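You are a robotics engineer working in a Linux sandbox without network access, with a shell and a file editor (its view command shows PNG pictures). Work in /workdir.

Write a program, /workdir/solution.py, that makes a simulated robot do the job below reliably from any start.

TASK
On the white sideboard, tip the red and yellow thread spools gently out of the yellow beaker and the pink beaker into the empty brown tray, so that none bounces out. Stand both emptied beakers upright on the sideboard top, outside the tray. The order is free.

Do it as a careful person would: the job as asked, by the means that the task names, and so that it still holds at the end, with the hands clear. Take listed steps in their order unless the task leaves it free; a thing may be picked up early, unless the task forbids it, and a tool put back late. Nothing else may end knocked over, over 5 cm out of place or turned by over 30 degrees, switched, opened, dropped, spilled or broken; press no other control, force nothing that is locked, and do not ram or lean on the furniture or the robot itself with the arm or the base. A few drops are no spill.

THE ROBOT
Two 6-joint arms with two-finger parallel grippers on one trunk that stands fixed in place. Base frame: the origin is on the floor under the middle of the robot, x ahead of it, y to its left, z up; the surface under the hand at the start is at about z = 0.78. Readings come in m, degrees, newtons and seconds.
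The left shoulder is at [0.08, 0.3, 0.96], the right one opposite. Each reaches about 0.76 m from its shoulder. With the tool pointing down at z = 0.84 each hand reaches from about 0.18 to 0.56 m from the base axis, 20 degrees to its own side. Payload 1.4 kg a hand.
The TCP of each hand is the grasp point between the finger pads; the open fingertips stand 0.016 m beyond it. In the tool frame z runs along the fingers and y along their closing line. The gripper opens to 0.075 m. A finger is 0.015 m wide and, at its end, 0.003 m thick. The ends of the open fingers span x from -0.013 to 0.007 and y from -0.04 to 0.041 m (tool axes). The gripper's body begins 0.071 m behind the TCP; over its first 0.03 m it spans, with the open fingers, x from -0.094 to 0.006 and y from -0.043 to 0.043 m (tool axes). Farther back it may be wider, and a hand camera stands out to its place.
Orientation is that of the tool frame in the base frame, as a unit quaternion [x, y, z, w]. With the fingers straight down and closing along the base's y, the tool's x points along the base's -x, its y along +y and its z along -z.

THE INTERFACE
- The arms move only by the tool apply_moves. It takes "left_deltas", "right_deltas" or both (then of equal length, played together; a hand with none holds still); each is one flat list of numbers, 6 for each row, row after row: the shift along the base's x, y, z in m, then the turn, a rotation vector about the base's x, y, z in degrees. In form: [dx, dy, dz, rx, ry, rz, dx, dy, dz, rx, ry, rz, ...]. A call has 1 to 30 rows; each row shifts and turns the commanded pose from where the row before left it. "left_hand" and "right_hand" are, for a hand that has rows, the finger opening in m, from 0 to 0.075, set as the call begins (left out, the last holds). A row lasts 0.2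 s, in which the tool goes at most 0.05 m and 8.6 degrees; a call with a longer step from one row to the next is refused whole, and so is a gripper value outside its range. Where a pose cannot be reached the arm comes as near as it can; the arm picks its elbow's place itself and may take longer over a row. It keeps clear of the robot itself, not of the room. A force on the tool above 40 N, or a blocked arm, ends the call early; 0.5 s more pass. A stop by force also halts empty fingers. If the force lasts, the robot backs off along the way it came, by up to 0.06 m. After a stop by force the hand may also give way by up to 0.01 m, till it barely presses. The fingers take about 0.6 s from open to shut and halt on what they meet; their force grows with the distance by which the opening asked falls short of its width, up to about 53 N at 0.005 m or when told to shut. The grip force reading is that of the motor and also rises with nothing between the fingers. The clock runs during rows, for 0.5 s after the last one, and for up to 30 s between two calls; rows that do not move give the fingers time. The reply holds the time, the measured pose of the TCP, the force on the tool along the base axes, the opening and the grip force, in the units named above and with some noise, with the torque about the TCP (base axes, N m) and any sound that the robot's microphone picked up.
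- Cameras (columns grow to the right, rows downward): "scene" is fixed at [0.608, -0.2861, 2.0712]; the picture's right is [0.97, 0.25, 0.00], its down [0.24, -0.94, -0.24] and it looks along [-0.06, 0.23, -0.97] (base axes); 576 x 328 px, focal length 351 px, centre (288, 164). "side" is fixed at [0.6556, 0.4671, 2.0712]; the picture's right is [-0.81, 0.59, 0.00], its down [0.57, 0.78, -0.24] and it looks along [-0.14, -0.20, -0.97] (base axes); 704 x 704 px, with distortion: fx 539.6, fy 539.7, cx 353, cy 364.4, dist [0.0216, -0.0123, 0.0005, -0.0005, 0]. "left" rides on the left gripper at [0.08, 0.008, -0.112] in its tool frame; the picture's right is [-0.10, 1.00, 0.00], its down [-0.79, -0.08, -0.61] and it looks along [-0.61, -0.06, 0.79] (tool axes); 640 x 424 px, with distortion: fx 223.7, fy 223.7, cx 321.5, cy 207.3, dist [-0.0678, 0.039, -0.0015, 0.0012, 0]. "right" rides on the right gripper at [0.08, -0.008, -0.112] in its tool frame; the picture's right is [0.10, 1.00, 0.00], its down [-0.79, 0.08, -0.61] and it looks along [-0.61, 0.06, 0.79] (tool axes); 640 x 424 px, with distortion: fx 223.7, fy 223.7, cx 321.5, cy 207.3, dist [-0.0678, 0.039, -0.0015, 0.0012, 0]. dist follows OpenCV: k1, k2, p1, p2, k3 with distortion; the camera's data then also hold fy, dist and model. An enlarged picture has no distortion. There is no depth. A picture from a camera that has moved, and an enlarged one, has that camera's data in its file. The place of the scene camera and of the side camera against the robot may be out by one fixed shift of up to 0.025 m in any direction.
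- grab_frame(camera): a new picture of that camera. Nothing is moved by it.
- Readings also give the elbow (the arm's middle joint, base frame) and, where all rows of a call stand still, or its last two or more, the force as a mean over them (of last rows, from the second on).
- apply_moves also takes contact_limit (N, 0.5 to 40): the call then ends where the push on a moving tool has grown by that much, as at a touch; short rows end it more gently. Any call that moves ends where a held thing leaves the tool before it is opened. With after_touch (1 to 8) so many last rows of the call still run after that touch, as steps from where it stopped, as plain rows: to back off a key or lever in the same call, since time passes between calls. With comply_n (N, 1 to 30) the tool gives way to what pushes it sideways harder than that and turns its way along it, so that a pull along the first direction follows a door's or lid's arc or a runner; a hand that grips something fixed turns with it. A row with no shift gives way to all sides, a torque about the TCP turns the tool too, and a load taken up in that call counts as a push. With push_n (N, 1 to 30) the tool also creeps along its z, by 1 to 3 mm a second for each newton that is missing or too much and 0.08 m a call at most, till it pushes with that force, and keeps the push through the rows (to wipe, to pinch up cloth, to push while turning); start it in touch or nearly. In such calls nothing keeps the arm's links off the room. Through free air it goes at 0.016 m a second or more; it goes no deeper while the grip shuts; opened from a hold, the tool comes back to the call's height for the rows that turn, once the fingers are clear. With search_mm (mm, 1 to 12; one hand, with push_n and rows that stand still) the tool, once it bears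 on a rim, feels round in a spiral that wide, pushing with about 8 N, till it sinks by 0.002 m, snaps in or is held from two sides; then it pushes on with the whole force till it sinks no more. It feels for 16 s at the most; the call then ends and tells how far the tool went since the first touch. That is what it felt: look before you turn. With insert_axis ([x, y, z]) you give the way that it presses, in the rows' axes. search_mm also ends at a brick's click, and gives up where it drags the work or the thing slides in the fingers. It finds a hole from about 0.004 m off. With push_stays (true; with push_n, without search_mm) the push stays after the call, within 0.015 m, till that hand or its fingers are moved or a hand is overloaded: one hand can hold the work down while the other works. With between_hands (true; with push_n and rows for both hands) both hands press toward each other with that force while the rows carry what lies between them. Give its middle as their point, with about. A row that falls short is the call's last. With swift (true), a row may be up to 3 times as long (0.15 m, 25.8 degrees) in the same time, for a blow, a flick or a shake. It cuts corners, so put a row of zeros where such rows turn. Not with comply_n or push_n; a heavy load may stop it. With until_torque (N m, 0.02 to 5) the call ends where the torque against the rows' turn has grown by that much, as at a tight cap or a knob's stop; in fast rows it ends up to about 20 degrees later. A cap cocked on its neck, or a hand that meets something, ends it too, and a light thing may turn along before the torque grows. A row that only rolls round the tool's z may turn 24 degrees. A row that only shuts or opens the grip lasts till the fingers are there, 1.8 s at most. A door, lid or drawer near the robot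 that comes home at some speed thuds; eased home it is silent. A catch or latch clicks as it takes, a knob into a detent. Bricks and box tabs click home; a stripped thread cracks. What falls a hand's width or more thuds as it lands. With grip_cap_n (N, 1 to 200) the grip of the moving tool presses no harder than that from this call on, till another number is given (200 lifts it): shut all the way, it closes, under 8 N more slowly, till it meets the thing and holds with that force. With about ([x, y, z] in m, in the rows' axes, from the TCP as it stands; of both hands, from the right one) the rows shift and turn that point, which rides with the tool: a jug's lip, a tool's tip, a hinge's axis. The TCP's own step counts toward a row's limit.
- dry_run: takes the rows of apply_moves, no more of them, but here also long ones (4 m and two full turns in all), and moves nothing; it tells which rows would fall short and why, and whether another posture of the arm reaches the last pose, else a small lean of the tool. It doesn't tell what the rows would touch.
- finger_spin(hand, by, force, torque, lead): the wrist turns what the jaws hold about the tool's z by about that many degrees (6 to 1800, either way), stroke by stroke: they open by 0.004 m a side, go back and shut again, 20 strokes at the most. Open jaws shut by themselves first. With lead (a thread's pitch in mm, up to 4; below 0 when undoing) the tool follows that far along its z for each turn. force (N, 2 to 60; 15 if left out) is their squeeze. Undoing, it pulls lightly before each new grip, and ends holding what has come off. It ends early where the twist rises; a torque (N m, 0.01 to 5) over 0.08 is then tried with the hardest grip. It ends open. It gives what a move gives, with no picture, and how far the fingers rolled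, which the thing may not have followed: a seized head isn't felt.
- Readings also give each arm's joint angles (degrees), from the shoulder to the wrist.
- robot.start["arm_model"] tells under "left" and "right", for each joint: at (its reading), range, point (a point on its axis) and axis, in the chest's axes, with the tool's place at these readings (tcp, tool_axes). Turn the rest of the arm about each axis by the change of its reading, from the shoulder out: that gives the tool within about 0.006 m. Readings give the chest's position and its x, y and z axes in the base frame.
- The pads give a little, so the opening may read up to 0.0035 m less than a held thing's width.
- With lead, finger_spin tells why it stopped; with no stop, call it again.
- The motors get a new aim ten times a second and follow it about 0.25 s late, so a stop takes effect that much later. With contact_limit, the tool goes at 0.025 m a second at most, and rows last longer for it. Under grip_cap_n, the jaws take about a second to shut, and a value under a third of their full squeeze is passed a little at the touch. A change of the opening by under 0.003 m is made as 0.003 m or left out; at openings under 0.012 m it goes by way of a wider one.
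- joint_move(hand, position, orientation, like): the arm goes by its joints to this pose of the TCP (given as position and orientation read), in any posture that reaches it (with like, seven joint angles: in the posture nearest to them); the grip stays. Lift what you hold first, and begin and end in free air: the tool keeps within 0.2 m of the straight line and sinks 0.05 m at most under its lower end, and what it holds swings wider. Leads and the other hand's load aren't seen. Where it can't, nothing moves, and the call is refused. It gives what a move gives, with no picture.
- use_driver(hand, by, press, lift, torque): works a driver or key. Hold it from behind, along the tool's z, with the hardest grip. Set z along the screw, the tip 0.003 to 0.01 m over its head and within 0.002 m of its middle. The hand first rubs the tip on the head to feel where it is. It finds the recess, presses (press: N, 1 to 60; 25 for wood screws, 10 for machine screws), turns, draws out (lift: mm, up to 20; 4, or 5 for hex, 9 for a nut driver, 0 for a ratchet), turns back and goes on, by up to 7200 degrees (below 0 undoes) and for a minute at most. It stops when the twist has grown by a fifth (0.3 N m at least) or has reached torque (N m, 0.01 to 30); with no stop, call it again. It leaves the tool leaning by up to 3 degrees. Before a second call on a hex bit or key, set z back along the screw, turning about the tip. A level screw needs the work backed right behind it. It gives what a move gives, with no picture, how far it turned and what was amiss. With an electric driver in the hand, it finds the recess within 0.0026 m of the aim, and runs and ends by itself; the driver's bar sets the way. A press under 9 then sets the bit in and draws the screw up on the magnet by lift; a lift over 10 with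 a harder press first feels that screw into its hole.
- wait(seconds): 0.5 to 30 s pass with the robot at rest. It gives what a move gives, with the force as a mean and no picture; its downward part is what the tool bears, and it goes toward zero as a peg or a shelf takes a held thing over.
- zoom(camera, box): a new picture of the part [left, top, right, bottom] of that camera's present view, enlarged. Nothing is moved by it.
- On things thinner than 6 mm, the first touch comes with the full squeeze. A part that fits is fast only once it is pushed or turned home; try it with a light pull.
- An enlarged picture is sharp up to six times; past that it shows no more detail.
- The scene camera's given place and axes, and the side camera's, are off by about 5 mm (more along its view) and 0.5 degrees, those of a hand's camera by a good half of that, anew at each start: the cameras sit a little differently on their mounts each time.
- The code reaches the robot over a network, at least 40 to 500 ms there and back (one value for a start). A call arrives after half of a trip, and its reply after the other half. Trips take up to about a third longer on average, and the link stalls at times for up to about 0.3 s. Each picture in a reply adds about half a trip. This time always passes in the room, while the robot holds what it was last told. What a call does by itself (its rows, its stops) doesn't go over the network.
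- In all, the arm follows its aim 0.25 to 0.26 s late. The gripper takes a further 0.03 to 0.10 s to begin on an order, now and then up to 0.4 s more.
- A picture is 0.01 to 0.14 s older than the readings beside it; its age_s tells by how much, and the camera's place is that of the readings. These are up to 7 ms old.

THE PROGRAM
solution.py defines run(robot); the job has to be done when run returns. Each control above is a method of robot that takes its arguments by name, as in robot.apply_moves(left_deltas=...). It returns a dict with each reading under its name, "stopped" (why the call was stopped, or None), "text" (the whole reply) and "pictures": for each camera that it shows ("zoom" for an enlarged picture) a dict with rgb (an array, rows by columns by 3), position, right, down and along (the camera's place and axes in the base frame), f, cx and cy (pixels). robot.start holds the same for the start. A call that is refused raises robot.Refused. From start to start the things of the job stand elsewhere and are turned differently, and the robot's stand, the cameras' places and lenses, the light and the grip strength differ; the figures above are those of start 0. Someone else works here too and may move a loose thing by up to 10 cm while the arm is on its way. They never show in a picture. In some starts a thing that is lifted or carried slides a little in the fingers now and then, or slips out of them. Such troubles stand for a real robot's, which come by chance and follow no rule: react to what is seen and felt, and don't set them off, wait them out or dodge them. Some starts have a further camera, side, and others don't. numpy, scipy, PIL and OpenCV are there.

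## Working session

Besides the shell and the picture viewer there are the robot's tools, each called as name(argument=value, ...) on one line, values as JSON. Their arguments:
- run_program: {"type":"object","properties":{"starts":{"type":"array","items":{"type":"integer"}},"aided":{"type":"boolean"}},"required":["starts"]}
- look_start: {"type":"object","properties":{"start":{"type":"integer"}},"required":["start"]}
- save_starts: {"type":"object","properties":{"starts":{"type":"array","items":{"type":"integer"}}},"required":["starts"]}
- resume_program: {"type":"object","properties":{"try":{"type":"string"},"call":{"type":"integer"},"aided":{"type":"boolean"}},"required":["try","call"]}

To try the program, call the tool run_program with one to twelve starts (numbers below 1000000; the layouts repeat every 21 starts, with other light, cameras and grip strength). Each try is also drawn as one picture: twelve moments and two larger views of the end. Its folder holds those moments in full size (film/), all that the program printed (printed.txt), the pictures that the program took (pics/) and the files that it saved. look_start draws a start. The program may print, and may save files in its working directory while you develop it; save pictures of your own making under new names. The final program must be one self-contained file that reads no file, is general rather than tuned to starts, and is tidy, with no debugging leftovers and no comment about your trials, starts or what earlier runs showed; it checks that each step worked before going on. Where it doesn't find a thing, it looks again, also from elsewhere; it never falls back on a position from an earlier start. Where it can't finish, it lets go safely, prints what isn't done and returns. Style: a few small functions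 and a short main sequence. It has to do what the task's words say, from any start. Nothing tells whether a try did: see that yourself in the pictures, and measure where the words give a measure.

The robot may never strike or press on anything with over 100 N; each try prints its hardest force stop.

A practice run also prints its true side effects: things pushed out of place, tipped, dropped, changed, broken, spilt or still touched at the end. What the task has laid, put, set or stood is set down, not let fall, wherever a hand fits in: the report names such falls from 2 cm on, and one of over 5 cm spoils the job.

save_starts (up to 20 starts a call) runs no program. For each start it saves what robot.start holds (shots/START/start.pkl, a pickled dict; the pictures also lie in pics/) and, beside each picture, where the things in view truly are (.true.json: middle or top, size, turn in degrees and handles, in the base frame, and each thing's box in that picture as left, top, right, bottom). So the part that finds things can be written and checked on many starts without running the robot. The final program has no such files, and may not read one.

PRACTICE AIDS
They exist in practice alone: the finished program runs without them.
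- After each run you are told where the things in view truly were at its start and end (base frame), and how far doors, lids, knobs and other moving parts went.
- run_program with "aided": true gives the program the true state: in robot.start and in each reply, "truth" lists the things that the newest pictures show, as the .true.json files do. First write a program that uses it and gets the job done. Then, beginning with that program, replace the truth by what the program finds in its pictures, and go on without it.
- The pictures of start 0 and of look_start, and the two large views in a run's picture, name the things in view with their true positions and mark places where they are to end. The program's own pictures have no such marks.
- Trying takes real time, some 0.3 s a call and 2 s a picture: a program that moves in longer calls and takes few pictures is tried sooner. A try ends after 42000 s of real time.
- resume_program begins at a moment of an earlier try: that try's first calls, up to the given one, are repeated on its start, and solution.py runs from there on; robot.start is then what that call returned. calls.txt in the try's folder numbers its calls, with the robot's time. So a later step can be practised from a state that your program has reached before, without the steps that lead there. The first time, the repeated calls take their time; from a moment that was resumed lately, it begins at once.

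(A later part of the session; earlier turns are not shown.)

View /workdir/dev/t.png

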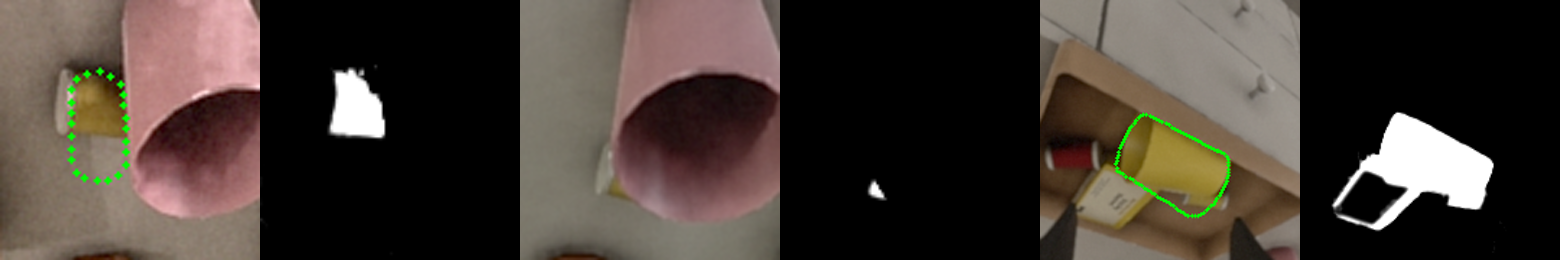

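```bash
cd /workdir/dev && cat p1_base.py p2_see.py
```

```text
"""Tips the thread spools out of two beakers into the tray and stands the beakers back on the sideboard.

Poses are 4 x 4 matrices in the base frame, lengths are in metres and angles in degrees.
The fixed cameras give the layout; the hand's own camera guides every grip, pour and set-down.
"""
from collections import Counter
from contextlib import suppress
from copy import copy
from dataclasses import dataclass

import cv2
import numpy as np
from numpy.linalg import inv, norm
from scipy import ndimage
from scipy.spatial.transform import Rotation

TOP = 0.78
BEAKER_HEIGHT, FOOT_RADIUS, RIM_RADIUS = 0.085, 0.027, 0.0345
SPOOL_RADIUS, THREAD_LENGTH = 0.0135, 0.043
TRAY_SIZE, TRAY_HEIGHT, TRAY_WALL, TRAY_FLOOR = np.array([0.30, 0.20]), 0.04, 0.008, 0.004
OPEN, GRIP_FORCE = 0.075, 15
MOST_STEPS = 40
UP = np.array([0.0, 0.0, 1.0])

CELL = 0.004
GRID = np.stack(np.meshgrid(np.arange(0.2, 0.95, CELL), np.arange(-0.6, 0.6, CELL), indexing="ij"), -1)
WORK_AREA = (np.abs(GRID - [0.53, 0]) < [0.23, 0.5]).all(-1)

# Lowest and highest hue, and the least saturation in the light and in the shade, relative to the sideboard's white.
COLOURS = {"yellow": (66, 105, 0.3, 0.3), "pink": (-70, 22, 0.13, 0.13), "brown": (18, 59, 0.1, 0.29),
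           "red": (-15, 27, 0.4, 0.4)}


class Trouble(Exception):
    """A step didn't go as planned."""


# Geometry

def unit(vector):
    return vector / norm(vector, axis=-1, keepdims=True)


def heading_of(vector):
    return np.degrees(np.arctan2(vector[..., 1], vector[..., 0]))


def shift(x=0.0, y=0.0, z=0.0):
    offset = np.stack(np.broadcast_arrays(x, y, z), -1)
    pose = np.tile(np.eye(4), offset.shape[:-1] + (1, 1))
    pose[..., :3, 3] = offset
    return pose


def turn(order, *angles):
    angles = np.stack(np.broadcast_arrays(*angles), -1)
    pose = shift(np.zeros(angles.shape[:-1]))
    rotation = Rotation.from_euler(order, angles.reshape(-1, len(order)), degrees=True)
    pose[..., :3, :3] = rotation.as_matrix().reshape(angles.shape[:-1] + (3, 3))
    return pose


def pose_of(position, rotation):
    pose = shift(*position)
    pose[:3, :3] = rotation.as_matrix()
    return pose


def placed(pose, points):
    return points @ np.swapaxes(pose[..., :3, :3], -1, -2) + pose[..., None, :3, 3]


def step_between(start, end):
    """The shift and the rotation vector that lead from one pose to another."""
    spin = Rotation.from_matrix(end[:3, :3] @ start[:3, :3].T).as_rotvec(degrees=True)
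    return end[:3, 3] - start[:3, 3], spin


def close(first, second, metres, degrees):
    offset, spin = step_between(first, second)
    return norm(offset) < metres and norm(spin) < degrees


def upright(pose):
    return pose[2, 2] > 0.95


def combinations(*choices):
    return [values.ravel() for values in np.meshgrid(*choices, indexing="ij")]


def ring(radius, height, count):
    angles = np.linspace(0, 2 * np.pi, count, endpoint=False)
    return np.stack([radius * np.cos(angles), radius * np.sin(angles), np.full(count, height)], 1)


def cone(foot, top, length, rings=2, count=32):
    return np.vstack([ring(*level, count) for level in np.linspace([foot, -length / 2], [top, length / 2], rings)])


def slab(size, height, rounding):
    corners = placed(turn("Z", 11.25), ring(rounding, 0, 16))
    edge = corners + np.sign(corners) * [*(size / 2 - rounding), 0]
    return np.vstack([edge - UP * height / 2, edge + UP * height / 2])


def level(height):
    return np.dstack([GRID, np.full(GRID.shape[:2], height)])


def cells(points):
    index = np.round((points[..., :2] - GRID[0, 0]) / CELL).astype(int)
    return np.clip(index[..., 0], 0, GRID.shape[0] - 1), np.clip(index[..., 1], 0, GRID.shape[1] - 1)


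def hull_mask(shape, pixels):
    hull = cv2.convexHull(np.clip(pixels, -3000, 3000).round().astype(np.int32))
    return cv2.fillConvexPoly(np.zeros(shape, np.uint8), hull, 1) > 0


def footprint(points):
    return hull_mask(GRID.shape[:2], (points[:, 1::-1] - GRID[0, 0, ::-1]) / CELL)


def distance_from(mask):
    return ndimage.distance_transform_edt(~mask) * CELL if mask.any() else np.ones(mask.shape)


def clearance(poses, points, heights):
    """How far the points stay above a height map, for each pose."""
    points = placed(poses, points)
    return (points[..., 2] - heights[cells(points)]).min(-1)


# The things of the job and the hand

@dataclass(eq=False)
class Thing:
    name: str
    colour: str
    shape: np.ndarray  # points of its convex hull, about its middle
    size: float        # about a third of its width
    rests: list        # the turns in which it may rest
    sure: float = 0.6  # the score from which a fit counts as a find

    def swollen(self, by):
        return self.shape + by * unit(self.shape)


LYING = 90 - np.degrees(np.arctan2(RIM_RADIUS - FOOT_RADIUS, BEAKER_HEIGHT))
TRAY = Thing("brown tray", "brown", slab(TRAY_SIZE, TRAY_HEIGHT, 0.01), 0.06,
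             [*turn("Z", np.arange(0, 180, 30))], 0.5)
BEAKERS = [Thing(colour + " beaker", colour, cone(FOOT_RADIUS, RIM_RADIUS, BEAKER_HEIGHT), 0.022,
                 [np.eye(4), *turn("ZY", np.arange(0, 360, 45), LYING)]) for colour in ("pink", "yellow")]
SPOOLS = [Thing(colour + " spool", colour, cone(SPOOL_RADIUS, SPOOL_RADIUS, THREAD_LENGTH), 0.01,
                [np.eye(4), *turn("ZY", np.arange(0, 180, 45), 90)]) for colour in ("yellow", "red")]
SPOOL_END = Thing("spool end", "white", cone(0.014, 0.014, 0.003), 0.009, [np.eye(4)], 0.8)

# Points on the outside of the gripper, its camera and the wrist, in the tool frame.
FINGERS = np.array([(x, side * y, z) for side in (-1, 1) for x, y, z in (
    (0.007, 0.04, 0.016), (-0.013, 0.04, 0.016), (0.006, 0.045, -0.005), (0.006, 0.05, -0.025),
    (0.006, 0.055, -0.045), (0.006, 0.06, -0.065), (-0.029, 0.042, -0.012), (-0.045, 0.045, -0.04),
    (-0.07, 0.05, -0.058), (-0.094, 0.055, -0.066), (-0.094, 0.033, -0.066))])
CAMERA = np.array([(x, side * y, z) for side in (-1, 1) for x, y, z in (
    (0.102, 0.018, -0.118), (0.088, 0.018, -0.136), (0.075, 0.018, -0.105), (0.05, 0.008, -0.12))])
WRIST = np.vstack([ring(0.05, -0.071, 8), ring(0.033, -0.13, 6), ring(0.07, -0.17, 12)]) - [0.044, 0, 0]
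HAND = np.vstack([FINGERS, CAMERA, WRIST])
# What hides the view of the hand's camera: each finger with its inner face, and the gripper's body.
GRIPPER_PARTS = [*(np.vstack([side, side * [1, 0, 1] + side[0] * [0, 0.8, 0]]) for side in np.split(FINGERS, 2)),
                 np.array(combinations([0.006, -0.094], [-0.04, 0.04], [-0.063, -0.1])).T]

LEVEL = turn("Y", 90)  # the tool pointing along x, with its camera underneath


def grip_family(height, pitches, shortfalls):
    """Grips across a round thing, in its own frame, with the camera on either side."""
    pitch, shortfall, flip = combinations(pitches, shortfalls, [0, 180])
    return shift(z=height) @ turn("Y", pitch) @ LEVEL @ turn("Z", flip) @ shift(z=-shortfall)


SIDE_GRIP = grip_family(0.0175, 26, 0.0)[0]
BEAKER_GRIPS = grip_family(0.0175, np.arange(-34, 60, 15), [0, 0.008])
SPOOL_GRIPS = grip_family(0.0, [-30, -15, 0, 15, 30, 60, 75, 90], 0.007)


def resting(thing, x, y, rest, floor=TOP):
    """The pose of a thing that rests on the floor with its middle above x, y."""
    return shift(x, y, floor - placed(rest, thing.shape)[..., 2].min(-1)) @ rest


# Seeing

def sample(image, pixels):
    return cv2.remap(image, np.clip(pixels, -9, 9999).astype(np.float32), None, cv2.INTER_LINEAR)


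def camera_pose(picture):
    axes = np.transpose([picture["right"], picture["down"], picture["along"]])
    return pose_of(picture["position"], Rotation.from_matrix(axes))


def project(picture, points):
    local = (points - picture["position"]) @ np.transpose([picture["right"], picture["down"], picture["along"]])
    return local[..., :2] / np.maximum(local[..., 2:], 0.01) * picture["f"] + [picture["cx"], picture["cy"]]


def smoothed(picture):
    return cv2.GaussianBlur(picture["rgb"].astype(np.float32), (0, 0), 0.7) + 6


def colours_of(picture):
    """Red over green, green over blue and brightness, as logarithms."""
    rgb = smoothed(picture)
    return np.log(np.dstack([rgb[..., :2] / rgb[..., 1:], rgb.max(-1)]))


def white_among(colours):
    """The commonest of the brighter colours."""
    colours = colours[colours[:, 2] >= np.median(colours[:, 2])]
    white = np.median(colours, 0)
    for _ in range(3):
        apart = norm(colours[:, :2] - white[:2], axis=-1)
        white = np.median(colours[apart <= np.median(apart)], 0)
    return white


class View:
    """A new picture of a camera, or of the part that shows some points, in colours relative to the sideboard."""

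    def __init__(self, robot, camera, points=None):
        whole = robot.start["pictures"][camera]
        size = whole["rgb"].shape[1::-1]
        box = np.r_[0, 0, size]
        if points is not None:
            pixels = project(whole, points)
            part = np.clip(np.r_[pixels.min(0), pixels.max(0)], 0, size * 2)
            box = part if min(part[2:] - part[:2]) > 30 else box
        self.camera = camera
        self.picture = robot.zoom(camera=camera, box=box.round().astype(int).tolist())["pictures"]["zoom"]
        self.position = np.array(self.picture["position"])
        self.hidden = np.zeros(self.picture["rgb"].shape[:2], bool)
        # How far the sideboard's height and level may seem to be off.
        self.doubt = (0.015, 4, 4) if camera in ("left", "right") else (0.004, 0.5, 0.5)
        self.tones = np.sqrt(smoothed(self.picture))
        colours = colours_of(self.picture)
        cast = white_among(colours_of(whole).reshape(-1, 3))
        top = self.at(colours, level(TOP))[WORK_AREA & (GRID[..., 0] > 0.46)]
        top = top[(top[:, 2] > 0) & (norm(top[:, :2] - cast[:2], axis=-1) < 0.15)]
        colours -= white_among(top) if len(top) > 500 else np.r_[cast[:2], np.percentile(colours[..., 2], 75)]
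        self.hue, self.saturation, self.value = heading_of(colours), norm(colours[..., :2], axis=-1), colours[..., 2]

    def pixels(self, points):
        return project(self.picture, points)

    def at(self, image, points):
        return sample(image, self.pixels(points))

    def mask(self, points):
        return hull_mask(self.value.shape, self.pixels(points))

    def hiding(self, bodies):
        """The same view, with the parts left out that some bodies cover."""
        view = copy(self)
        view.hidden = np.any([self.hidden, *map(self.mask, bodies)], axis=0)
        return view

    def likeness(self, colour):
        """How well each pixel matches a colour, from 0 to 1."""
        if colour == "white":
            margins = [1 - self.saturation / 0.2, (self.value + 0.6) / 0.3]
        else:
            low, high, in_light, in_shade = COLOURS[colour]
            least = np.interp(self.value, [-0.85, 0.1], [in_shade, in_light])
            within = np.radians(np.minimum(self.hue - low, high - self.hue)) * self.saturation
            margins = [within / np.minimum(0.08, 0.4 * least), self.saturation / least - 1, (self.value + 1.9) / 0.5]
        return np.clip(0.5 + np.min(margins, 0), 0, 1).astype(np.float32)


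def body_likeness(view, thing):
    """How well each pixel matches a thing; what lies in the tray counts as tray."""
    likeness = view.likeness(thing.colour)
    if thing is TRAY:
        solid = cv2.morphologyEx((likeness > 0.5).astype(np.uint8), cv2.MORPH_CLOSE, np.ones((7, 7)))
        likeness[ndimage.binary_erosion(ndimage.binary_fill_holes(solid), iterations=2)] = 1
    return likeness


def outline(view, points, count=96):
    """Spots spread evenly along the outline of a convex body, and their outward normals in the picture."""
    pixels = view.pixels(points)
    hull = cv2.convexHull(pixels.astype(np.float32), returnPoints=False).ravel()
    following = np.roll(hull, -1)
    sides = pixels[following] - pixels[hull]
    ends = np.r_[0, np.cumsum(norm(sides, axis=1))]
    along = np.interp((np.arange(count) + 0.5) / count * ends[-1], ends, np.arange(len(ends)))
    side, part = along.astype(int), along[:, None] % 1
    return points[hull[side]] * (1 - part) + points[following[side]] * part, unit(sides[side, ::-1] * [1, -1])


def nearest_edges(view, likeness, visible, pixels, normals, width, grain):
    """For each pixel: how far out along its normal the colour ends, how clearly, and whether it is in view."""
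    reach = int(2 * width / grain) + 6
    steps = np.arange(-reach, reach + 1) * grain / 2
    lines = pixels[:, None] + steps[:, None] * normals[:, None]
    seen = ndimage.minimum_filter1d(sample(visible, lines) > 0.99, 5, axis=1)
    span = max(6, reach // 3)
    fall = ndimage.correlate1d(sample(likeness, lines), np.sign(np.arange(span, -span - 1, -1)) / span, axis=1)
    sharpness = norm(np.gradient(sample(view.tones, lines), axis=1), axis=-1)
    edge = np.maximum(fall, 0) * np.sqrt(sharpness) * seen * np.exp(-0.5 * (steps / width) ** 2)
    best = edge.argmax(1)
    trust = np.clip(2 * fall[np.arange(len(best)), best] - 0.4, 0, 1) * (edge.max(1) > 0)
    return steps[best], trust, seen[:, reach]


def fit(view, likeness, thing, pose, leeway, pivot):
    """Moves a thing till its outline lies on the edges of its colour; gives the pose and the share that does."""
    scale, moved = np.r_[leeway[:3], np.radians(leeway[3:])], np.zeros(6)
    per_metre = view.picture["f"] / norm(pose[:3, 3] - view.position)
    grain, visible = max(1.0, 0.0007 * per_metre), (~view.hidden).astype(np.float32)
    for width in np.geomspace(max(thing.size * per_metre, 3 * grain), 3 * grain, 8):
        spots, normals = outline(view, placed(pose, thing.shape))
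        pixels = view.pixels(spots)
        gaps, trust, seen = nearest_edges(view, likeness, visible, pixels, normals, width, grain)
        weights = trust / (1 + (3 * gaps / width) ** 2) / (3 * grain) ** 2
        middle = pose[:3, 3] if pivot is None else pivot
        axes = np.eye(3) if thing is TRAY else np.eye(3) - np.outer(pose[:3, 2], pose[:3, 2])
        motions = np.vstack([np.eye(3)[:, None] + 0 * spots, np.cross(axes[:, None], spots - middle)])
        slopes = ((view.pixels(spots + 1e-5 * motions) - pixels) * normals).sum(-1) / 1e-5 * scale[:, None]
        step = np.linalg.solve(slopes * weights @ slopes.T + np.eye(6), slopes @ (weights * gaps) - moved)
        moved += step
        offset, spin = np.split(step * scale, 2)
        pose = pose_of(middle + offset, Rotation.from_rotvec(spin @ axes)) @ shift(*-middle) @ pose
    least_in_view = 0.3 if pivot is not None else 0.7
    return pose, (trust * (np.abs(gaps) <= 2 * grain)).sum() / max(seen.sum(), least_in_view * len(seen))


def mouth_agreement(view, likeness, beaker, pose):
    """A bonus if a beaker is dark where this pose puts its mouth; penalties if its colour is missing or spreads on."""
    points = placed(pose, beaker.shape)
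    rim = points[len(points) // 2:]
    body = cv2.erode(view.mask(points).astype(np.uint8), np.ones((5, 5))) > 0
    if body.sum() < 20:
        return -1.0
    mouth = view.mask(rim)[body] & ((view.position - rim[0]) @ pose[:3, 2] > 0)
    dark = view.value[body] < np.percentile(view.value[body], 90) - 0.8
    darkness = (2.0 * mouth - 1) @ dark / max(dark.sum(), 0.1 * len(dark))
    inner, outer = (view.mask(placed(pose, beaker.swollen(by))) for by in (0.003, 0.012))
    beyond = likeness[outer & ~inner & ~view.hidden]
    return 0.07 * darkness - 0.5 * ((1 - likeness[body]) * ~mouth).mean() - 0.6 * beyond.sum() / (len(beyond) + 1)


def flange_agreement(view, likeness, pose):
    """A bonus if the thread's colour fills a spool in this pose and stops at both flanges, else a penalty."""
    facing = unit(placed(inv(pose), view.position[None])[0] * [1, 1, 0]) * SPOOL_RADIUS
    heights = np.array([[-0.027, -0.025, -0.023], [-0.012, 0, 0.012], [0.023, 0.025, 0.027]])
    first, thread, last = view.at(likeness, placed(pose, facing + heights[..., None] * UP)).min(1)
    return 0.5 * min(thread, 1 - first, 1 - last) - 0.4


def best_fit(view, thing, guesses, leeway, least=0.45, pivot=None, inertia=0.0):
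    """The best pose that fitting from the guesses leads to, or None if the picture bears none of them out.

    With inertia, a pose scores the less the farther its axis is turned from that of the first guess.
    """
    likeness = body_likeness(view, thing)
    best, best_score = None, least
    for guess in guesses:
        pose, score = fit(view, likeness, thing, guess, leeway, pivot)
        score -= inertia * norm((pose - guesses[0])[:3, 2])
        if thing in BEAKERS:
            score += mouth_agreement(view, likeness, thing, pose)
        if thing in SPOOLS:
            score += flange_agreement(view, likeness, pose)
        if score > best_score:
            best, best_score = pose, score
    return best


def find(view, thing, region, floor=TOP):
    """Looks for a thing, in any way that it may rest, at the strongest patches of its colour in a region."""
    colour = view.at(body_likeness(view, thing) * ~view.hidden, level(floor + min(thing.size, 0.02) * 1.5))
    smooth = ndimage.gaussian_filter(colour * region, thing.size / CELL)
    peaks = (smooth == ndimage.maximum_filter(smooth, int(3 * thing.size / CELL))) & (smooth > 0.25)
    places = GRID[peaks][np.argsort(-smooth[peaks])[:8]]
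    slants = (places - view.position[:2]) / (view.position[2] - floor)
    places = np.vstack([places, (places - thing.size * slants)[norm(slants, axis=-1) > 0.5]])
    guesses = [resting(thing, x, y, rest, floor) for x, y in places for rest in thing.rests]
    return best_fit(view, thing, guesses, (0.03, 0.03, *view.doubt, 25), thing.sure)
```

```bash
cd /workdir/dev && cat p3_arm.py
```

```text
# Moving

class Arm:
    """One arm: its kinematics, its readings and its basic moves."""

    def __init__(self, robot, side):
        self.robot, self.side = robot, side
        model = robot.start["arm_model"][side]
        used = np.any(model["axis"], axis=1)
        joints = np.array(model["point"])[used] + robot.start["chest position"]
        tool = pose_of(np.add(model["tcp"], robot.start["chest position"]),
                       Rotation.from_matrix(np.transpose(model["tool_axes"])))
        wrist = joints[5] + tool[:3, 2] * ((joints[4] - joints[5]) @ tool[:3, 2])
        self.base = np.r_[joints[0, :2], joints[1, 2]]
        self.links = norm(np.diff([self.base, *joints[1:4], wrist], axis=0), axis=1)
        self.wrist = shift(*placed(inv(tool), wrist[None])[0]) @ inv(LEVEL)
        angles = self.angles(tool)
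        link = turn("ZY", angles[0], angles[1:4].sum())[:3]
        axes = np.array([UP, link[:, 1], link[:, 1], link[:, 1], link[:, 2], tool[:3, 2]])
        signs = np.sign((np.array(model["axis"])[used] * axes).sum(1))
        spans = np.array(model["range"])[used] - np.array(model["at"])[used, None]
        self.limits = np.sort(angles[:, None] + signs[:, None] * spans, axis=1)
        self.limits[2, 0] = max(self.limits[2, 0], 10.0)
        self.read(robot.start)
        self.mount = inv(self.pose) @ camera_pose(robot.start["pictures"][side])
        self.command, self.aim_off, self.shut = self.pose, np.zeros(3), False
        self.parking = shift(*self.base) @ turn("Z", 80 if side == "left" else -80) @ shift(0.27, 0, 0.04)
        self.parking = self.parking @ turn("Y", 55) @ LEVEL

    def angles(self, pose):
        """The joint angles for one or many poses of the tool."""
        offset, upper, fore, hand = self.links
        wrist = shift(*-self.base) @ pose @ self.wrist
        swing = heading_of(wrist[..., :3, 3])
        wrist = turn("Z", -swing) @ wrist
        pitch = (np.arctan2(-wrist[..., 2, 0], wrist[..., 0, 0]) + np.pi / 2) % (2 * np.pi) - np.pi / 2
        yaw = np.arcsin(np.clip(wrist[..., 1, 0], -1, 1))
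        roll = np.arctan2(-wrist[..., 1, 2], wrist[..., 1, 1])
        ahead, below = wrist[..., 0, 3] - offset - hand * np.cos(pitch), -wrist[..., 2, 3] - hand * np.sin(pitch)
        cosine = (ahead ** 2 + below ** 2 - upper ** 2 - fore ** 2) / (2 * upper * fore)
        elbow = np.arccos(np.clip(cosine, -1, 1))
        shoulder = np.arctan2(below, ahead) - np.arctan2(fore * np.sin(elbow), upper + fore * np.cos(elbow))
        return np.stack([swing, *np.degrees([shoulder, elbow, pitch - shoulder - elbow, yaw, roll])], -1)

    def pose_at(self, angles):
        swing, *pitches, yaw, roll = angles.T
        pose = shift(*self.base) @ turn("Z", swing)
        for length, pitch in zip(self.links, [0, *pitches]):
            pose = pose @ turn("Y", pitch) @ shift(length)
        return pose @ turn("ZX", yaw, roll) @ inv(self.wrist)

    def within_reach(self, poses):
        """The poses, with each joint kept a little off its ends."""
        return self.pose_at(np.clip(self.angles(poses), *(self.limits + [1, -1]).T))

    def slack(self, pose):
        """Degrees left to the nearest joint limit; negative where the pose is out of reach."""
        angles = self.angles(pose)
        return np.minimum(angles - self.limits[:, 0], self.limits[:, 1] - angles).min(-1)

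    def heading_to(self, pose):
        return heading_of(pose[..., :3, 3] - self.base)

    def lookout(self, x, y):
        """A pose from which the hand's camera looks down at a place on the sideboard."""
        place = shift(x, y, TOP)
        return place @ turn("Z", self.heading_to(place)) @ shift(-0.1, 0, 0.19) @ turn("Y", 60) @ LEVEL

    def in_sight(self, poses, points):
        """The share of the points that the hand's camera sees past the gripper, from each pose."""
        local = placed(inv(poses @ self.mount), points)
        across, down = np.moveaxis(local[..., :2] / np.maximum(local[..., 2:], 0.01), -1, 0)
        return ((np.abs(across) < 1.3) & (np.abs(down) < 0.85) & ((down < -0.12) | (np.abs(across) > 0.75))).mean(-1)

    def read(self, reply):
        self.pose = pose_of(reply[self.side + "_position"], Rotation.from_quat(reply[self.side + "_orientation"]))
        self.width = reply[self.side + "_width"]

    def look(self):
        view = View(self.robot, self.side)
        self.pose = camera_pose(view.picture) @ inv(self.mount)
        return view.hiding([placed(self.pose, part) for part in GRIPPER_PARTS])

    def follow(self, poses, step=0.025, spin_step=6.0, rest=2, **options):
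        """Runs straight through the poses, then rests for some rows."""
        rows, last = [], self.command
        for pose in map(self.within_reach, poses):
            offset, spin = step_between(last, pose)
            count = int(max(norm(offset) / step, norm(spin) / spin_step)) + 1
            rows += [np.r_[offset, spin] / count] * count
            last = pose
        rows += [np.zeros(6)] * rest
        for first in range(0, len(rows), 30):
            deltas = np.ravel(rows[first:first + 30]).tolist()
            reply = self.robot.apply_moves(**{self.side + "_deltas": deltas}, **options)
            self.read(reply)
            if reply["stopped"] or "short by" in reply["text"]:
                self.command, self.aim_off = self.pose, np.zeros(3)
                raise Trouble(f"the {self.side} arm was stopped: {reply['stopped'] or 'out of reach'}")
        self.command = last

    def glide(self, poses, step=0.012, spin_step=4.0):
        """Goes to one pose after the other and aims each off by what the soft joints fell short of the last."""
        for pose in poses:
            self.follow([shift(*self.aim_off) @ pose], step, spin_step)
            self.aim_off = np.clip(self.aim_off + 0.7 * (pose - self.pose)[:3, 3], -0.015, 0.015)

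    def travel(self, goal, heights=TOP, points=HAND):
        """Turns all joints evenly to a pose; on the way the hand doesn't dip, and its points stay above the heights."""
        start, end = self.angles(self.command), self.angles(goal)
        path = self.pose_at(np.linspace(start, end, int(np.abs(end - start).max() / 5) + 2))
        heights = np.maximum(heights, np.full(WORK_AREA.shape, placed(path[[0, -1]], points)[..., 2].min()))
        for _ in range(3):
            lifts = ndimage.maximum_filter1d(np.maximum(-clearance(path, points, heights), 0), 3)
            path = self.within_reach(shift(z=lifts) @ path)
        self.aim_off = np.zeros(3)
        self.follow([*path, goal], *(0.025, 6.0) if self.shut else (0.04, 8.0))

    def lower(self, depth):
        """Sinks by that much at most, till what the hand holds stands on something."""
        for _ in range(3):
            height = self.pose[2, 3]
            with suppress(Trouble):
                self.follow([shift(z=-depth) @ self.command], step=0.003, contact_limit=6)
            if height - self.pose[2, 3] > 0.005:  # a stop right at the start may be only the joints' friction
                return

    def grip(self):
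        self.shut = True
        self.follow([], rest=8, grip_cap_n=GRIP_FORCE, **{self.side + "_hand": 0.0})

    def holding(self):
        """Whether the fingers, told once more to shut, stop on something."""
        if self.shut:
            self.grip()
        return self.shut and self.width > 0.015

    def release(self):
        """Opens the fingers and draws them back."""
        if self.shut:
            self.shut = False
            self.follow([], rest=4, **{self.side + "_hand": OPEN})
        self.follow([self.command @ shift(z=-0.07)], step=0.012, rest=0)

    def parked(self):
        return close(self.command, self.parking, 0.01, 2)

    def park(self):
        """Takes the empty hand up and aside, out of the cameras' view."""
        if not self.parked():
            self.travel(self.parking, TOP + 0.12)
```

```bash
cd /workdir/dev && cat p4_job.py
```

```text
# The layout

class Layout:
    """Where the things are. The hands may see them a little shifted, as the cameras' places are not exact."""

    def __init__(self, robot, arms):
        self.robot, self.arms = robot, arms
        self.poses, self.homes, self.pours = {}, {}, Counter()
        self.filled = self.changed = self.first_looks = self.brown = None

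    def fixed_views(self):
        area = np.vstack([level(TOP)[WORK_AREA], level(TOP + BEAKER_HEIGHT)[WORK_AREA]])
        for camera in ("scene", "side"):
            if camera in self.robot.start["pictures"]:
                yield View(self.robot, camera, area)

    def all_views(self):
        yield from self.fixed_views()
        for arm in self.arms:
            for y in (0.0, arm.base[1]):
                arm.travel(arm.lookout(0.53, y), TOP + 0.12)
                yield arm.look()
            arm.park()

    def tray_in(self, view):
        """The tray's pose, or None, and the closest view of it that this camera gives."""
        tray = find(view, TRAY, WORK_AREA)
        if tray is None or view.camera in ("left", "right"):
            return tray, view
        near = View(self.robot, view.camera, placed(tray, TRAY.shape * [1.2, 1.3, 2]))
        closer = best_fit(near, TRAY, [tray], (0.01, 0.01, *view.doubt, 3))
        return tray if closer is None else closer, near

    def note_tray(self, view, tray):
        """Keeps the tray's pose and the part of its floor that something covers."""
        opening = view.mask(placed(tray, slab(TRAY_SIZE - TRAY_WALL, 0, 0.01) + UP * TRAY_HEIGHT / 2))
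        bare = view.likeness(TRAY.colour) * opening
        low, high = (view.at(bare, level(tray[2, 3] + height)) < 0.5 for height in (-0.012, 0.004))
        floor = footprint(placed(tray, slab(TRAY_SIZE - 0.03, 0, 0.01)))
        self.poses[TRAY] = resting(TRAY, *tray[:2, 3], turn("Z", heading_of(tray[:3, 0])))
        self.filled = ndimage.binary_opening(low & high & floor, np.ones((4, 4)))

    def tray_moved(self):
        """Whether brown has come up beside the tray since the survey; an arm in the way can only hide some."""
        view = next(self.fixed_views()).hiding(self.bodies(0.01))
        new = view.at((view.likeness(TRAY.colour) - self.brown) * ~view.hidden, level(TOP + TRAY_HEIGHT / 2)) > 0.6
        return ndimage.binary_opening(new & (self.tray_depth() > -0.08), np.ones((3, 3))).sum() > 25

    def follow_tray(self):
        """Finds the tray anew if it has been moved, without moving an arm."""
        if self.tray_moved():
            tray, near = self.tray_in(next(self.fixed_views()))
            if tray is not None:
                self.poses = {thing: pose for thing, pose in self.poses.items() if not self.in_tray(thing)}
                self.note_tray(near, tray)

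    def bodies(self, margin, without=None):
        return [placed(pose, thing.swollen(margin)) for thing, pose in self.poses.items() if thing is not without]

    def note_changes(self, view):
        """Keeps where the sideboard has changed since the first look: a spilled spool can only be there."""
        looks = view.at(view.tones, level(TOP + SPOOL_RADIUS))
        self.first_looks = looks if self.first_looks is None else self.first_looks
        change = ndimage.uniform_filter(norm(looks - self.first_looks, axis=-1), 3)
        self.changed = WORK_AREA & (distance_from(change > 2.5) < 0.02)
        self.brown = view.likeness(TRAY.colour)

    def note_things(self, view):
        """Adds what a view shows of the things that have not been found yet."""
        tray, near = self.tray_in(view)
        if tray is not None and TRAY not in self.poses:
            self.note_tray(near, tray)
        if TRAY not in self.poses:
            return
        tray = self.poses[TRAY] if tray is None else tray
        offset, inside = shift(*(self.poses[TRAY] - tray)[:2, 3]), footprint(placed(tray, TRAY.shape))
        searches = [(beaker, beaker, *where, TOP) for beaker in BEAKERS
                    for where in ((view, WORK_AREA & ~inside), (near, inside))]
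        searches += [(spool, spool, *where, TOP) for spool in SPOOLS
                     for where in ((near, inside), (view, self.changed & ~inside))]
        searches += [(spool, SPOOL_END, near, inside, TOP + THREAD_LENGTH) for spool in SPOOLS]
        for thing, sign, shown, region, floor in searches:
            if thing not in self.poses:
                known = [placed(inv(offset), body) for body in self.bodies(0.008, without=TRAY)]
                pose = find(shown.hiding(known), sign, region, floor)
                if pose is not None:
                    self.poses[thing] = shift(z=(TOP - floor) / 2) @ offset @ pose

    def survey(self):
        """Finds everything anew, from one viewpoint after another till nothing is missing."""
        for arm in self.arms:
            arm.park()
        self.poses = {}
        for view in self.all_views():
            if view.camera == "scene":
                self.note_changes(view)
            self.note_things(view)
            if all(thing in self.poses for thing in (TRAY, *BEAKERS)) and self.spools_seen() >= len(self.pours):
                break
        for arm in self.arms:
            arm.park()
        for beaker in BEAKERS:
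            if self.standing(beaker) or (beaker in self.poses and beaker not in self.homes):
                self.homes[beaker] = self.poses[beaker][:2, 3]

    def arm_for(self, thing):
        """The arm nearest to a thing, or to the place where it belongs."""
        place = self.homes.get(thing, self.poses[thing][:2, 3])
        return min(self.arms, key=lambda arm: norm(place - arm.base[:2]))

    def spools_seen(self):
        return sum(spool in self.poses for spool in SPOOLS)

    def in_tray(self, thing):
        return thing in self.poses and self.tray_depth()[cells(self.poses[thing][:3, 3])] > 0

    def standing(self, beaker):
        return beaker in self.poses and upright(self.poses[beaker]) and not self.in_tray(beaker)

    def tray_depth(self):
        """How far each cell lies within the tray's outline."""
        local = placed(inv(self.poses[TRAY]), level(TOP))[..., :2]
        return (TRAY_SIZE / 2 - np.abs(local)).min(-1)

    def heights(self, without, margin=0.0):
        """The height of what stands on each cell or within a margin of it, leaving one thing out."""
        depth, filled = self.tray_depth(), self.filled
        if without in self.poses:
            filled = filled & (distance_from(footprint(placed(self.poses[without], without.shape))) > 0.015)
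        heights = TOP + np.select([depth < 0, depth < TRAY_WALL, filled], [0, TRAY_HEIGHT, 0.03], TRAY_FLOOR)
        for thing, pose in self.poses.items():
            if thing not in (TRAY, without):
                points = placed(pose, thing.swollen(0.004))
                heights = np.maximum(heights, footprint(points) * (points[:, 2].max() + TRAY_FLOOR))
        size = 2 * round(margin / CELL) + 1
        return cv2.dilate(heights, cv2.getStructuringElement(cv2.MORPH_ELLIPSE, (size, size)))

    def free_spot(self, beaker, room):
        """The place near a beaker's own that best leaves this much room round its middle."""
        away = GRID - self.homes[beaker]
        shortfall = np.maximum(room - distance_from(self.heights(beaker) > TOP), 0)
        cost = norm(away, axis=-1) + 3 * shortfall + (away[..., 0] < -0.01)
        return GRID.reshape(-1, 2)[cost.argmin()]


# Taking and putting

def hand_costs(arm, layout, thing, hands):
    """How poor each pose of the hand is for taking or leaving a thing; infinite where it can't be used."""
    ways = hands[..., None, :, :] @ shift(z=[0, -0.045, -0.09])
    slack = arm.slack(ways).min(-1)
    tight = [clearance(ways, HAND, layout.heights(thing, margin)).min(-1) < 0.003 for margin in (0.004, 0.016, 0.032)]
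    costs = (np.abs(arm.angles(hands)[..., 4]) / 60 + 4 * np.abs(hands[..., 2, 1])
             + np.maximum(15 - slack, 0) / 10 + 0.7 * tight[1] + 0.35 * tight[2])
    return np.where((slack < 2) | tight[0], np.inf, costs)


def cheapest(costs, what):
    if not np.isfinite(costs).any():
        raise Trouble(f"there is no way to {what}")
    return np.unravel_index(costs.argmin(), costs.shape)


def spun(pose):
    """A round thing's pose, turned all the way about its own axis in steps."""
    return pose @ turn("Z", np.arange(0, 360, 10))


def examine(arm, layout, thing):
    """Looks at a thing from close by; gives its pose as the hand sees it."""
    expected = layout.poses[thing][:3, 3]
    arm.travel(arm.lookout(*expected[:2]), TOP + 0.12)
    seen = find(arm.look(), thing, norm(GRID - expected[:2], axis=-1) < 0.09)
    if seen is None or norm(seen[:2, 3] - expected[:2]) > 0.06:
        raise Trouble(f"the {thing.name} is no longer where it was")
    return seen


def grip_costs(arm, layout, thing, seen, grips):
    """How poor each grip is from each side of a thing; in the tray, the camera has to see over the wall."""
    there = resting(thing, *layout.poses[thing][:2, 3], shift(*-seen[:3, 3]) @ seen,
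                    TOP + TRAY_FLOOR * layout.in_tray(thing))
    hands = spun(there)[:, None] @ grips
    low = np.maximum(TOP + 0.15 - (hands @ arm.mount)[..., 2, 3], 0)
    return hand_costs(arm, layout, thing, hands) + 30 * low * layout.in_tray(thing)


class Load:
    """A thing in the hand, at the pose held in the tool frame.

    The offsets lead from the layout to the hand's view: one where the thing was taken, one over the tray.
    """

    def __init__(self, arm, thing, held, offset):
        self.arm, self.thing, self.held, self.offset, self.tray_offset = arm, thing, held, offset, np.eye(4)

    def check(self):
        """Sees how the thing sits in the fingers now."""
        view = self.arm.look()
        slides, pivots = combinations([0, -0.018, 0.018], [0, -15, 15])
        guesses = self.arm.pose @ turn("Y", pivots) @ self.held @ shift(z=slides)
        seen = best_fit(view, self.thing, guesses, (0.01, 0.01, 0.01, 8, 8, 8), inertia=0.3)
        if seen is not None:
            self.held = inv(self.arm.pose) @ seen
        elif not self.arm.holding():
            raise Trouble(f"the {self.thing.name} has slipped out of the hand")

    def points(self):
        """The hand's points and the thing's, in the tool frame."""
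        first, last = np.split(self.thing.shape[::2], 2)
        return np.vstack([HAND, placed(self.held, np.vstack(np.linspace(first, last, 4)))])

    def carrying_heights(self, layout):
        return layout.heights(self.thing, 0.035).clip(TOP + TRAY_HEIGHT) + 0.025

    def carry(self, layout, goal):
        self.arm.travel(goal, self.carrying_heights(layout), self.points())


def take(arm, layout, thing, seen, grips):
    """Closes in on a thing by sight, grips it and lifts it."""
    spin, choice = cheapest(grip_costs(arm, layout, thing, seen, grips), f"grip the {thing.name}")
    seen, grip = spun(seen)[spin], grips[choice]
    arm.travel(shift(z=0.02) @ seen @ grip @ shift(z=-0.09))
    for back, tolerance in ((0.055, 0.04), (0.0, 0.015), (0.0, 0.015)):
        guesses = shift(*combinations([0, -0.012, 0.012], [0, -0.012, 0.012])) @ seen
        last, seen = seen, best_fit(arm.look(), thing, guesses, (0.01, 0.01, 0.01, 4, 4, 4 if upright(seen) else 10))
        if seen is None or not close(seen, last, tolerance, 25):
            raise Trouble(f"the {thing.name} has moved as the hand came near")
        arm.glide([seen @ grip @ shift(z=-back)] * (2 if back else 1))
    if not close(arm.pose, seen @ grip, 0.012, 10):
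        raise Trouble(f"the hand has not reached the {thing.name}")
    arm.grip()
    if arm.width < 0.015:
        raise Trouble(f"the fingers missed the {thing.name}")
    load = Load(arm, thing, inv(arm.pose) @ seen, shift(*(seen - layout.poses[thing])[:3, 3]))
    arm.follow([shift(z=0.08) @ arm.command], step=0.012)
    load.check()
    return load


def put(layout, load, targets, costs=0.0):
    """Sets the load down in the best of the target poses and lets go."""
    arm = load.arm

    def hand_above(height):
        hands = targets @ inv(load.held)
        scraping = np.maximum(TOP + 0.016 - placed(hands, CAMERA)[..., 2].min(-1), 0)
        total = hand_costs(arm, layout, load.thing, hands) + costs + 100 * scraping
        return shift(z=height) @ load.offset @ hands[cheapest(total, f"set the {load.thing.name} down")]

    load.carry(layout, hand_above(0.07))
    load.check()
    arm.glide([hand_above(0.04), hand_above(0.012)])
    arm.lower(0.06)
    arm.release()


def stand(layout, load):
    """Stands a beaker up at its own place; if it has slid in the fingers, it may have to land leaning a little."""
    layout.follow_tray()
    spot = layout.free_spot(load.thing, RIM_RADIUS + 0.04)
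    headings, leans = combinations(np.arange(0, 360, 10), np.arange(-12, 21, 4))
    put(layout, load, resting(load.thing, *spot, turn("ZY", headings, leans)), np.abs(leans) / 10)


# Pouring

# The beaker's tilt at each stage of a pour, and how likely the spool is to slide out there.
TILTS = np.array([80, 88, 97, 104, 110, 116, 122, 128, 134, 141])
EXITS = np.array([0, 0, 0.05, 0.1, 0.2, 0.3, 0.2, 0.08, 0.05, 0.02])
USUAL_STAGES = 8  # the steeper ones are for a spool that has stayed in


def lane_costs(layout, beaker, lips, headings):
    """How short of bare tray floor a spool would be that leaves the lip at each place in each direction."""
    depth, heights = layout.tray_depth(), layout.heights(beaker)
    gaps = distance_from((heights > TOP + 0.01) & (depth > TRAY_WALL))
    ways = turn("Z", headings)[:, :2, 0]
    lane = cells(lips[:, None, None] + ways[:, None] * np.array([0, 0.02, 0.04, 0.06])[:, None])
    return np.maximum(0.035 - gaps[lane].min(-1), 0) + np.maximum(0.045 - depth[lane].min(-1), 0)


def plan_pour(layout, load, near):
    """The hand's poses for the stages that it reaches, tipping where the lip comes lowest over bare floor."""
    arm = load.arm
    headings, rolls = combinations(np.arange(0, 360, 10), np.arange(-40, 41, 10))
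    about_lip = (turn("Z", headings)[:, None] @ turn("Y", TILTS) @ shift(-RIM_RADIUS, 0, -BEAKER_HEIGHT / 2)
                 @ turn("Z", rolls)[:, None] @ inv(load.held))
    lips = GRID[::3, ::3][layout.tray_depth()[::3, ::3] > 0.03]
    slack = arm.slack(load.tray_offset @ shift(*lips.T, TOP + 0.05)[:, None] @ about_lip[:, 6])
    costs = np.where(slack > 0, 1.5 * lane_costs(layout, load.thing, lips, headings) + 1e-4 * np.abs(rolls), np.inf)
    place, way = np.unravel_index(np.argsort(costs, axis=None)[:4000], costs.shape)
    hands = shift(*lips[place].T, TOP)[:, None] @ about_lip[way]
    heights = np.maximum(layout.heights(load.thing, 0.012), (TOP + TRAY_HEIGHT) * (layout.tray_depth() < 0))
    lifts = 0.01 - np.minimum(clearance(hands, load.points(), heights),
                              clearance(hands, HAND, np.maximum(heights, TOP + TRAY_FLOOR + 2 * SPOOL_RADIUS)))
    lifts[:, 0] = 0.003 - clearance(hands[:, 0], load.points(), load.carrying_heights(layout))
    lifts[:, 1] = np.maximum(lifts[:, 1], (lifts[:, 0] + lifts[:, 2]) / 2)
    hands = load.tray_offset @ shift(z=lifts) @ hands
    slack = np.minimum.accumulate(arm.slack(hands), axis=1)
    stages = len(TILTS) if layout.pours[load.thing] else USUAL_STAGES
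    usual_slack = slack[:, USUAL_STAGES - 1]
    journey = np.abs(arm.angles(hands[:, 0]) - arm.angles(near)).max(-1)
    costs = (costs[place, way] + np.where(slack > 1, lifts, 0.25) @ EXITS
             + 0.001 * np.maximum(8 - slack[:, stages - 1], 0) + 1.5e-4 * journey)
    best = cheapest(np.where(usual_slack > 1, costs, np.inf), f"tip the {load.thing.name} over the tray")
    return hands[best][slack[best] > 1][:stages]


def overview(arm, tray, hand):
    """A pose above the start of a pour, in much the same posture, from which the tray's rim is well in sight."""
    x, y, tilts = combinations(np.linspace(-0.09, 0.09, 7), np.linspace(-0.09, 0.09, 7), np.arange(-30, 31, 10))
    poses = shift(x, y, 0.08) @ hand @ turn("Y", tilts)
    corners = placed(tray, TRAY.shape[-16::4])
    hidden = 1 - arm.in_sight(poses, np.vstack(np.linspace(corners, np.roll(corners, 1, 0), 12, endpoint=False)))
    costs = np.maximum(hidden, 0.25) + norm(arm.angles(poses) - arm.angles(hand), axis=-1) / 200
    return poses[cheapest(np.where(arm.slack(poses) > 2, costs, np.inf), "look at the tray")]


def sight_tray(arm, layout, beaker):
    """Looks at the tray with the empty hand, from above the place of the pour.

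    Gives the pour's first pose, and the offset that leads from the layout to the hand's view in that posture.
    """
    load, expected = Load(arm, beaker, inv(SIDE_GRIP), np.eye(4)), layout.poses[TRAY]
    start = plan_pour(layout, load, arm.lookout(*layout.poses[beaker][:2, 3]))[0]
    for _ in range(3):
        arm.travel(overview(arm, expected, start), TOP + 0.12)
        seen = best_fit(arm.look(), TRAY, [expected], (0.02, 0.02, 0.01, 3, 3, 3), 0.6, pivot=arm.pose[:3, 3])
        if seen is None or not close(seen, expected, 0.065, 12):
            raise Trouble("the tray is no longer where it was")
        load.tray_offset = seen @ inv(expected)
        last, start = start, plan_pour(layout, load, start)[0]
        if close(start, last, 0.06, 25):
            break
    return start, load.tray_offset


def pour(layout, load, start):
    """Tips the beaker slowly, with its lip low over the tray's floor, and rights it again."""
    arm = load.arm
    hands = plan_pour(layout, load, start)
    for _ in range(3):
        load.carry(layout, hands[0])
        load.check()
        hands = plan_pour(layout, load, arm.command)
        if close(hands[0], arm.command, 0.05, 25):
            break
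    if layout.tray_moved():
        raise Trouble("the tray has been moved")
    arm.glide(hands[:3])
    for stage in range(3, len(hands)):
        arm.glide([hands[stage]], step=0.006, spin_step=1.0)
        if arm.pose[2, 3] > hands[stage][2, 3] + 0.007:
            hands[stage:] = shift(z=0.02) @ hands[stage:]
    layout.pours[load.thing] += 1
    arm.follow([*shift(z=0.03) @ hands[:1:-2], hands[0]], step=0.012, spin_step=4.0)


# The steps of the job

def empty(arm, layout, beaker):
    """Tips a beaker out over the tray and stands it back."""
    start, tray_offset = sight_tray(arm, layout, beaker)
    seen = examine(arm, layout, beaker)
    if not upright(seen):
        return raise_fallen(arm, layout, beaker, seen)
    load = take(arm, layout, beaker, seen, SIDE_GRIP[None])
    lifted, load.tray_offset = arm.command, tray_offset
    try:
        pour(layout, load, start)
    finally:
        if arm.holding():
            load.carry(layout, lifted)
            stand(layout, load)


def raise_fallen(arm, layout, beaker, seen=None):
    """Stands a beaker up, or first lays it down again so that the hand can."""
    seen = examine(arm, layout, beaker) if seen is None else seen
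    spot = layout.free_spot(beaker, 0.09)
    standing = spun(resting(beaker, *spot, np.eye(4)))[:, None] @ BEAKER_GRIPS
    direct = hand_costs(arm, layout, beaker, standing).min(0) < 2
    costs = np.where(direct, grip_costs(arm, layout, beaker, seen, BEAKER_GRIPS), np.inf)
    if costs.min() < 3.5 or upright(seen):
        return stand(layout, take(arm, layout, beaker, seen, BEAKER_GRIPS[direct]))
    load = take(arm, layout, beaker, seen, BEAKER_GRIPS)
    targets = resting(beaker, *spot, turn("ZY", np.arange(0, 360, 15), LYING))
    put(layout, load, targets, hand_costs(arm, layout, beaker, targets @ SIDE_GRIP))


def gather(arm, layout, spool):
    """Lays a spool that has fallen out of a beaker into the tray."""
    seen = examine(arm, layout, spool)
    load = take(arm, layout, spool, seen, SPOOL_GRIPS)
    layout.follow_tray()
    room = distance_from((layout.heights(spool) > TOP + 0.01) | (layout.tray_depth() < 0))[::3, ::3]
    rests = turn("ZY", np.arange(0, 360, 20), 90 * (abs(seen[2, 2]) < 0.7) + 180 * (seen[2, 2] < -0.7))
    x, y = GRID[::3, ::3][room > 0.025].T[..., None]
    put(layout, load, resting(spool, x, y, rests, TOP + TRAY_FLOOR), -20 * room[room > 0.025][:, None])


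def let_go(arm):
    """After trouble: sets down what the hand still holds, and takes the hand clear."""
    for move in (lambda: arm.holding() and arm.lower(0.2), arm.release, arm.park):
        try:
            if not arm.parked():
                move()
        except (Trouble, arm.robot.Refused) as trouble:
            print(trouble)


def next_step(layout, tries):
    """The most pressing step that is still worth a try, or None. While a spool is missing, beakers are tipped again."""
    if TRAY not in layout.poses:
        return None
    steps = [(raise_fallen, beaker) for beaker in BEAKERS if beaker in layout.poses and not layout.standing(beaker)]
    steps += [(gather, spool) for spool in SPOOLS if spool in layout.poses and not layout.in_tray(spool)]
    turns = {beaker: layout.pours[beaker] + 1.5 * (spool in layout.poses) for beaker, spool in zip(BEAKERS, SPOOLS)}
    steps += [(empty, beaker) for beaker in sorted(turns, key=turns.get)
              if layout.standing(beaker) and layout.pours[beaker] < (3 if layout.spools_seen() < len(SPOOLS) else 1)]
    return next((step for step in steps if tries[step] < 6), None)


def report(layout):
    undone = [f"the {TRAY.name} was not found"] if TRAY not in layout.poses else (
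        [f"the {spool.name} was not seen in the tray" for spool in SPOOLS if not layout.in_tray(spool)]
        + [f"the {beaker.name} was not seen standing beside it" for beaker in BEAKERS if not layout.standing(beaker)])
    print("Not done: " + "; ".join(undone) if undone else "Done: both spools are in the tray, both beakers stand.")


def run(robot):
    arms = [Arm(robot, side) for side in ("left", "right")]
    layout, tries = Layout(robot, arms), Counter()
    for _ in range(MOST_STEPS):
        try:
            layout.survey()
            if (chosen := next_step(layout, tries)) is None:
                break
            tries[chosen] += 1
            step, thing = chosen
            step(layout.arm_for(thing), layout, thing)
        except (Trouble, robot.Refused) as trouble:
            print(trouble)
            for arm in arms:
                let_go(arm)
    report(layout)
```

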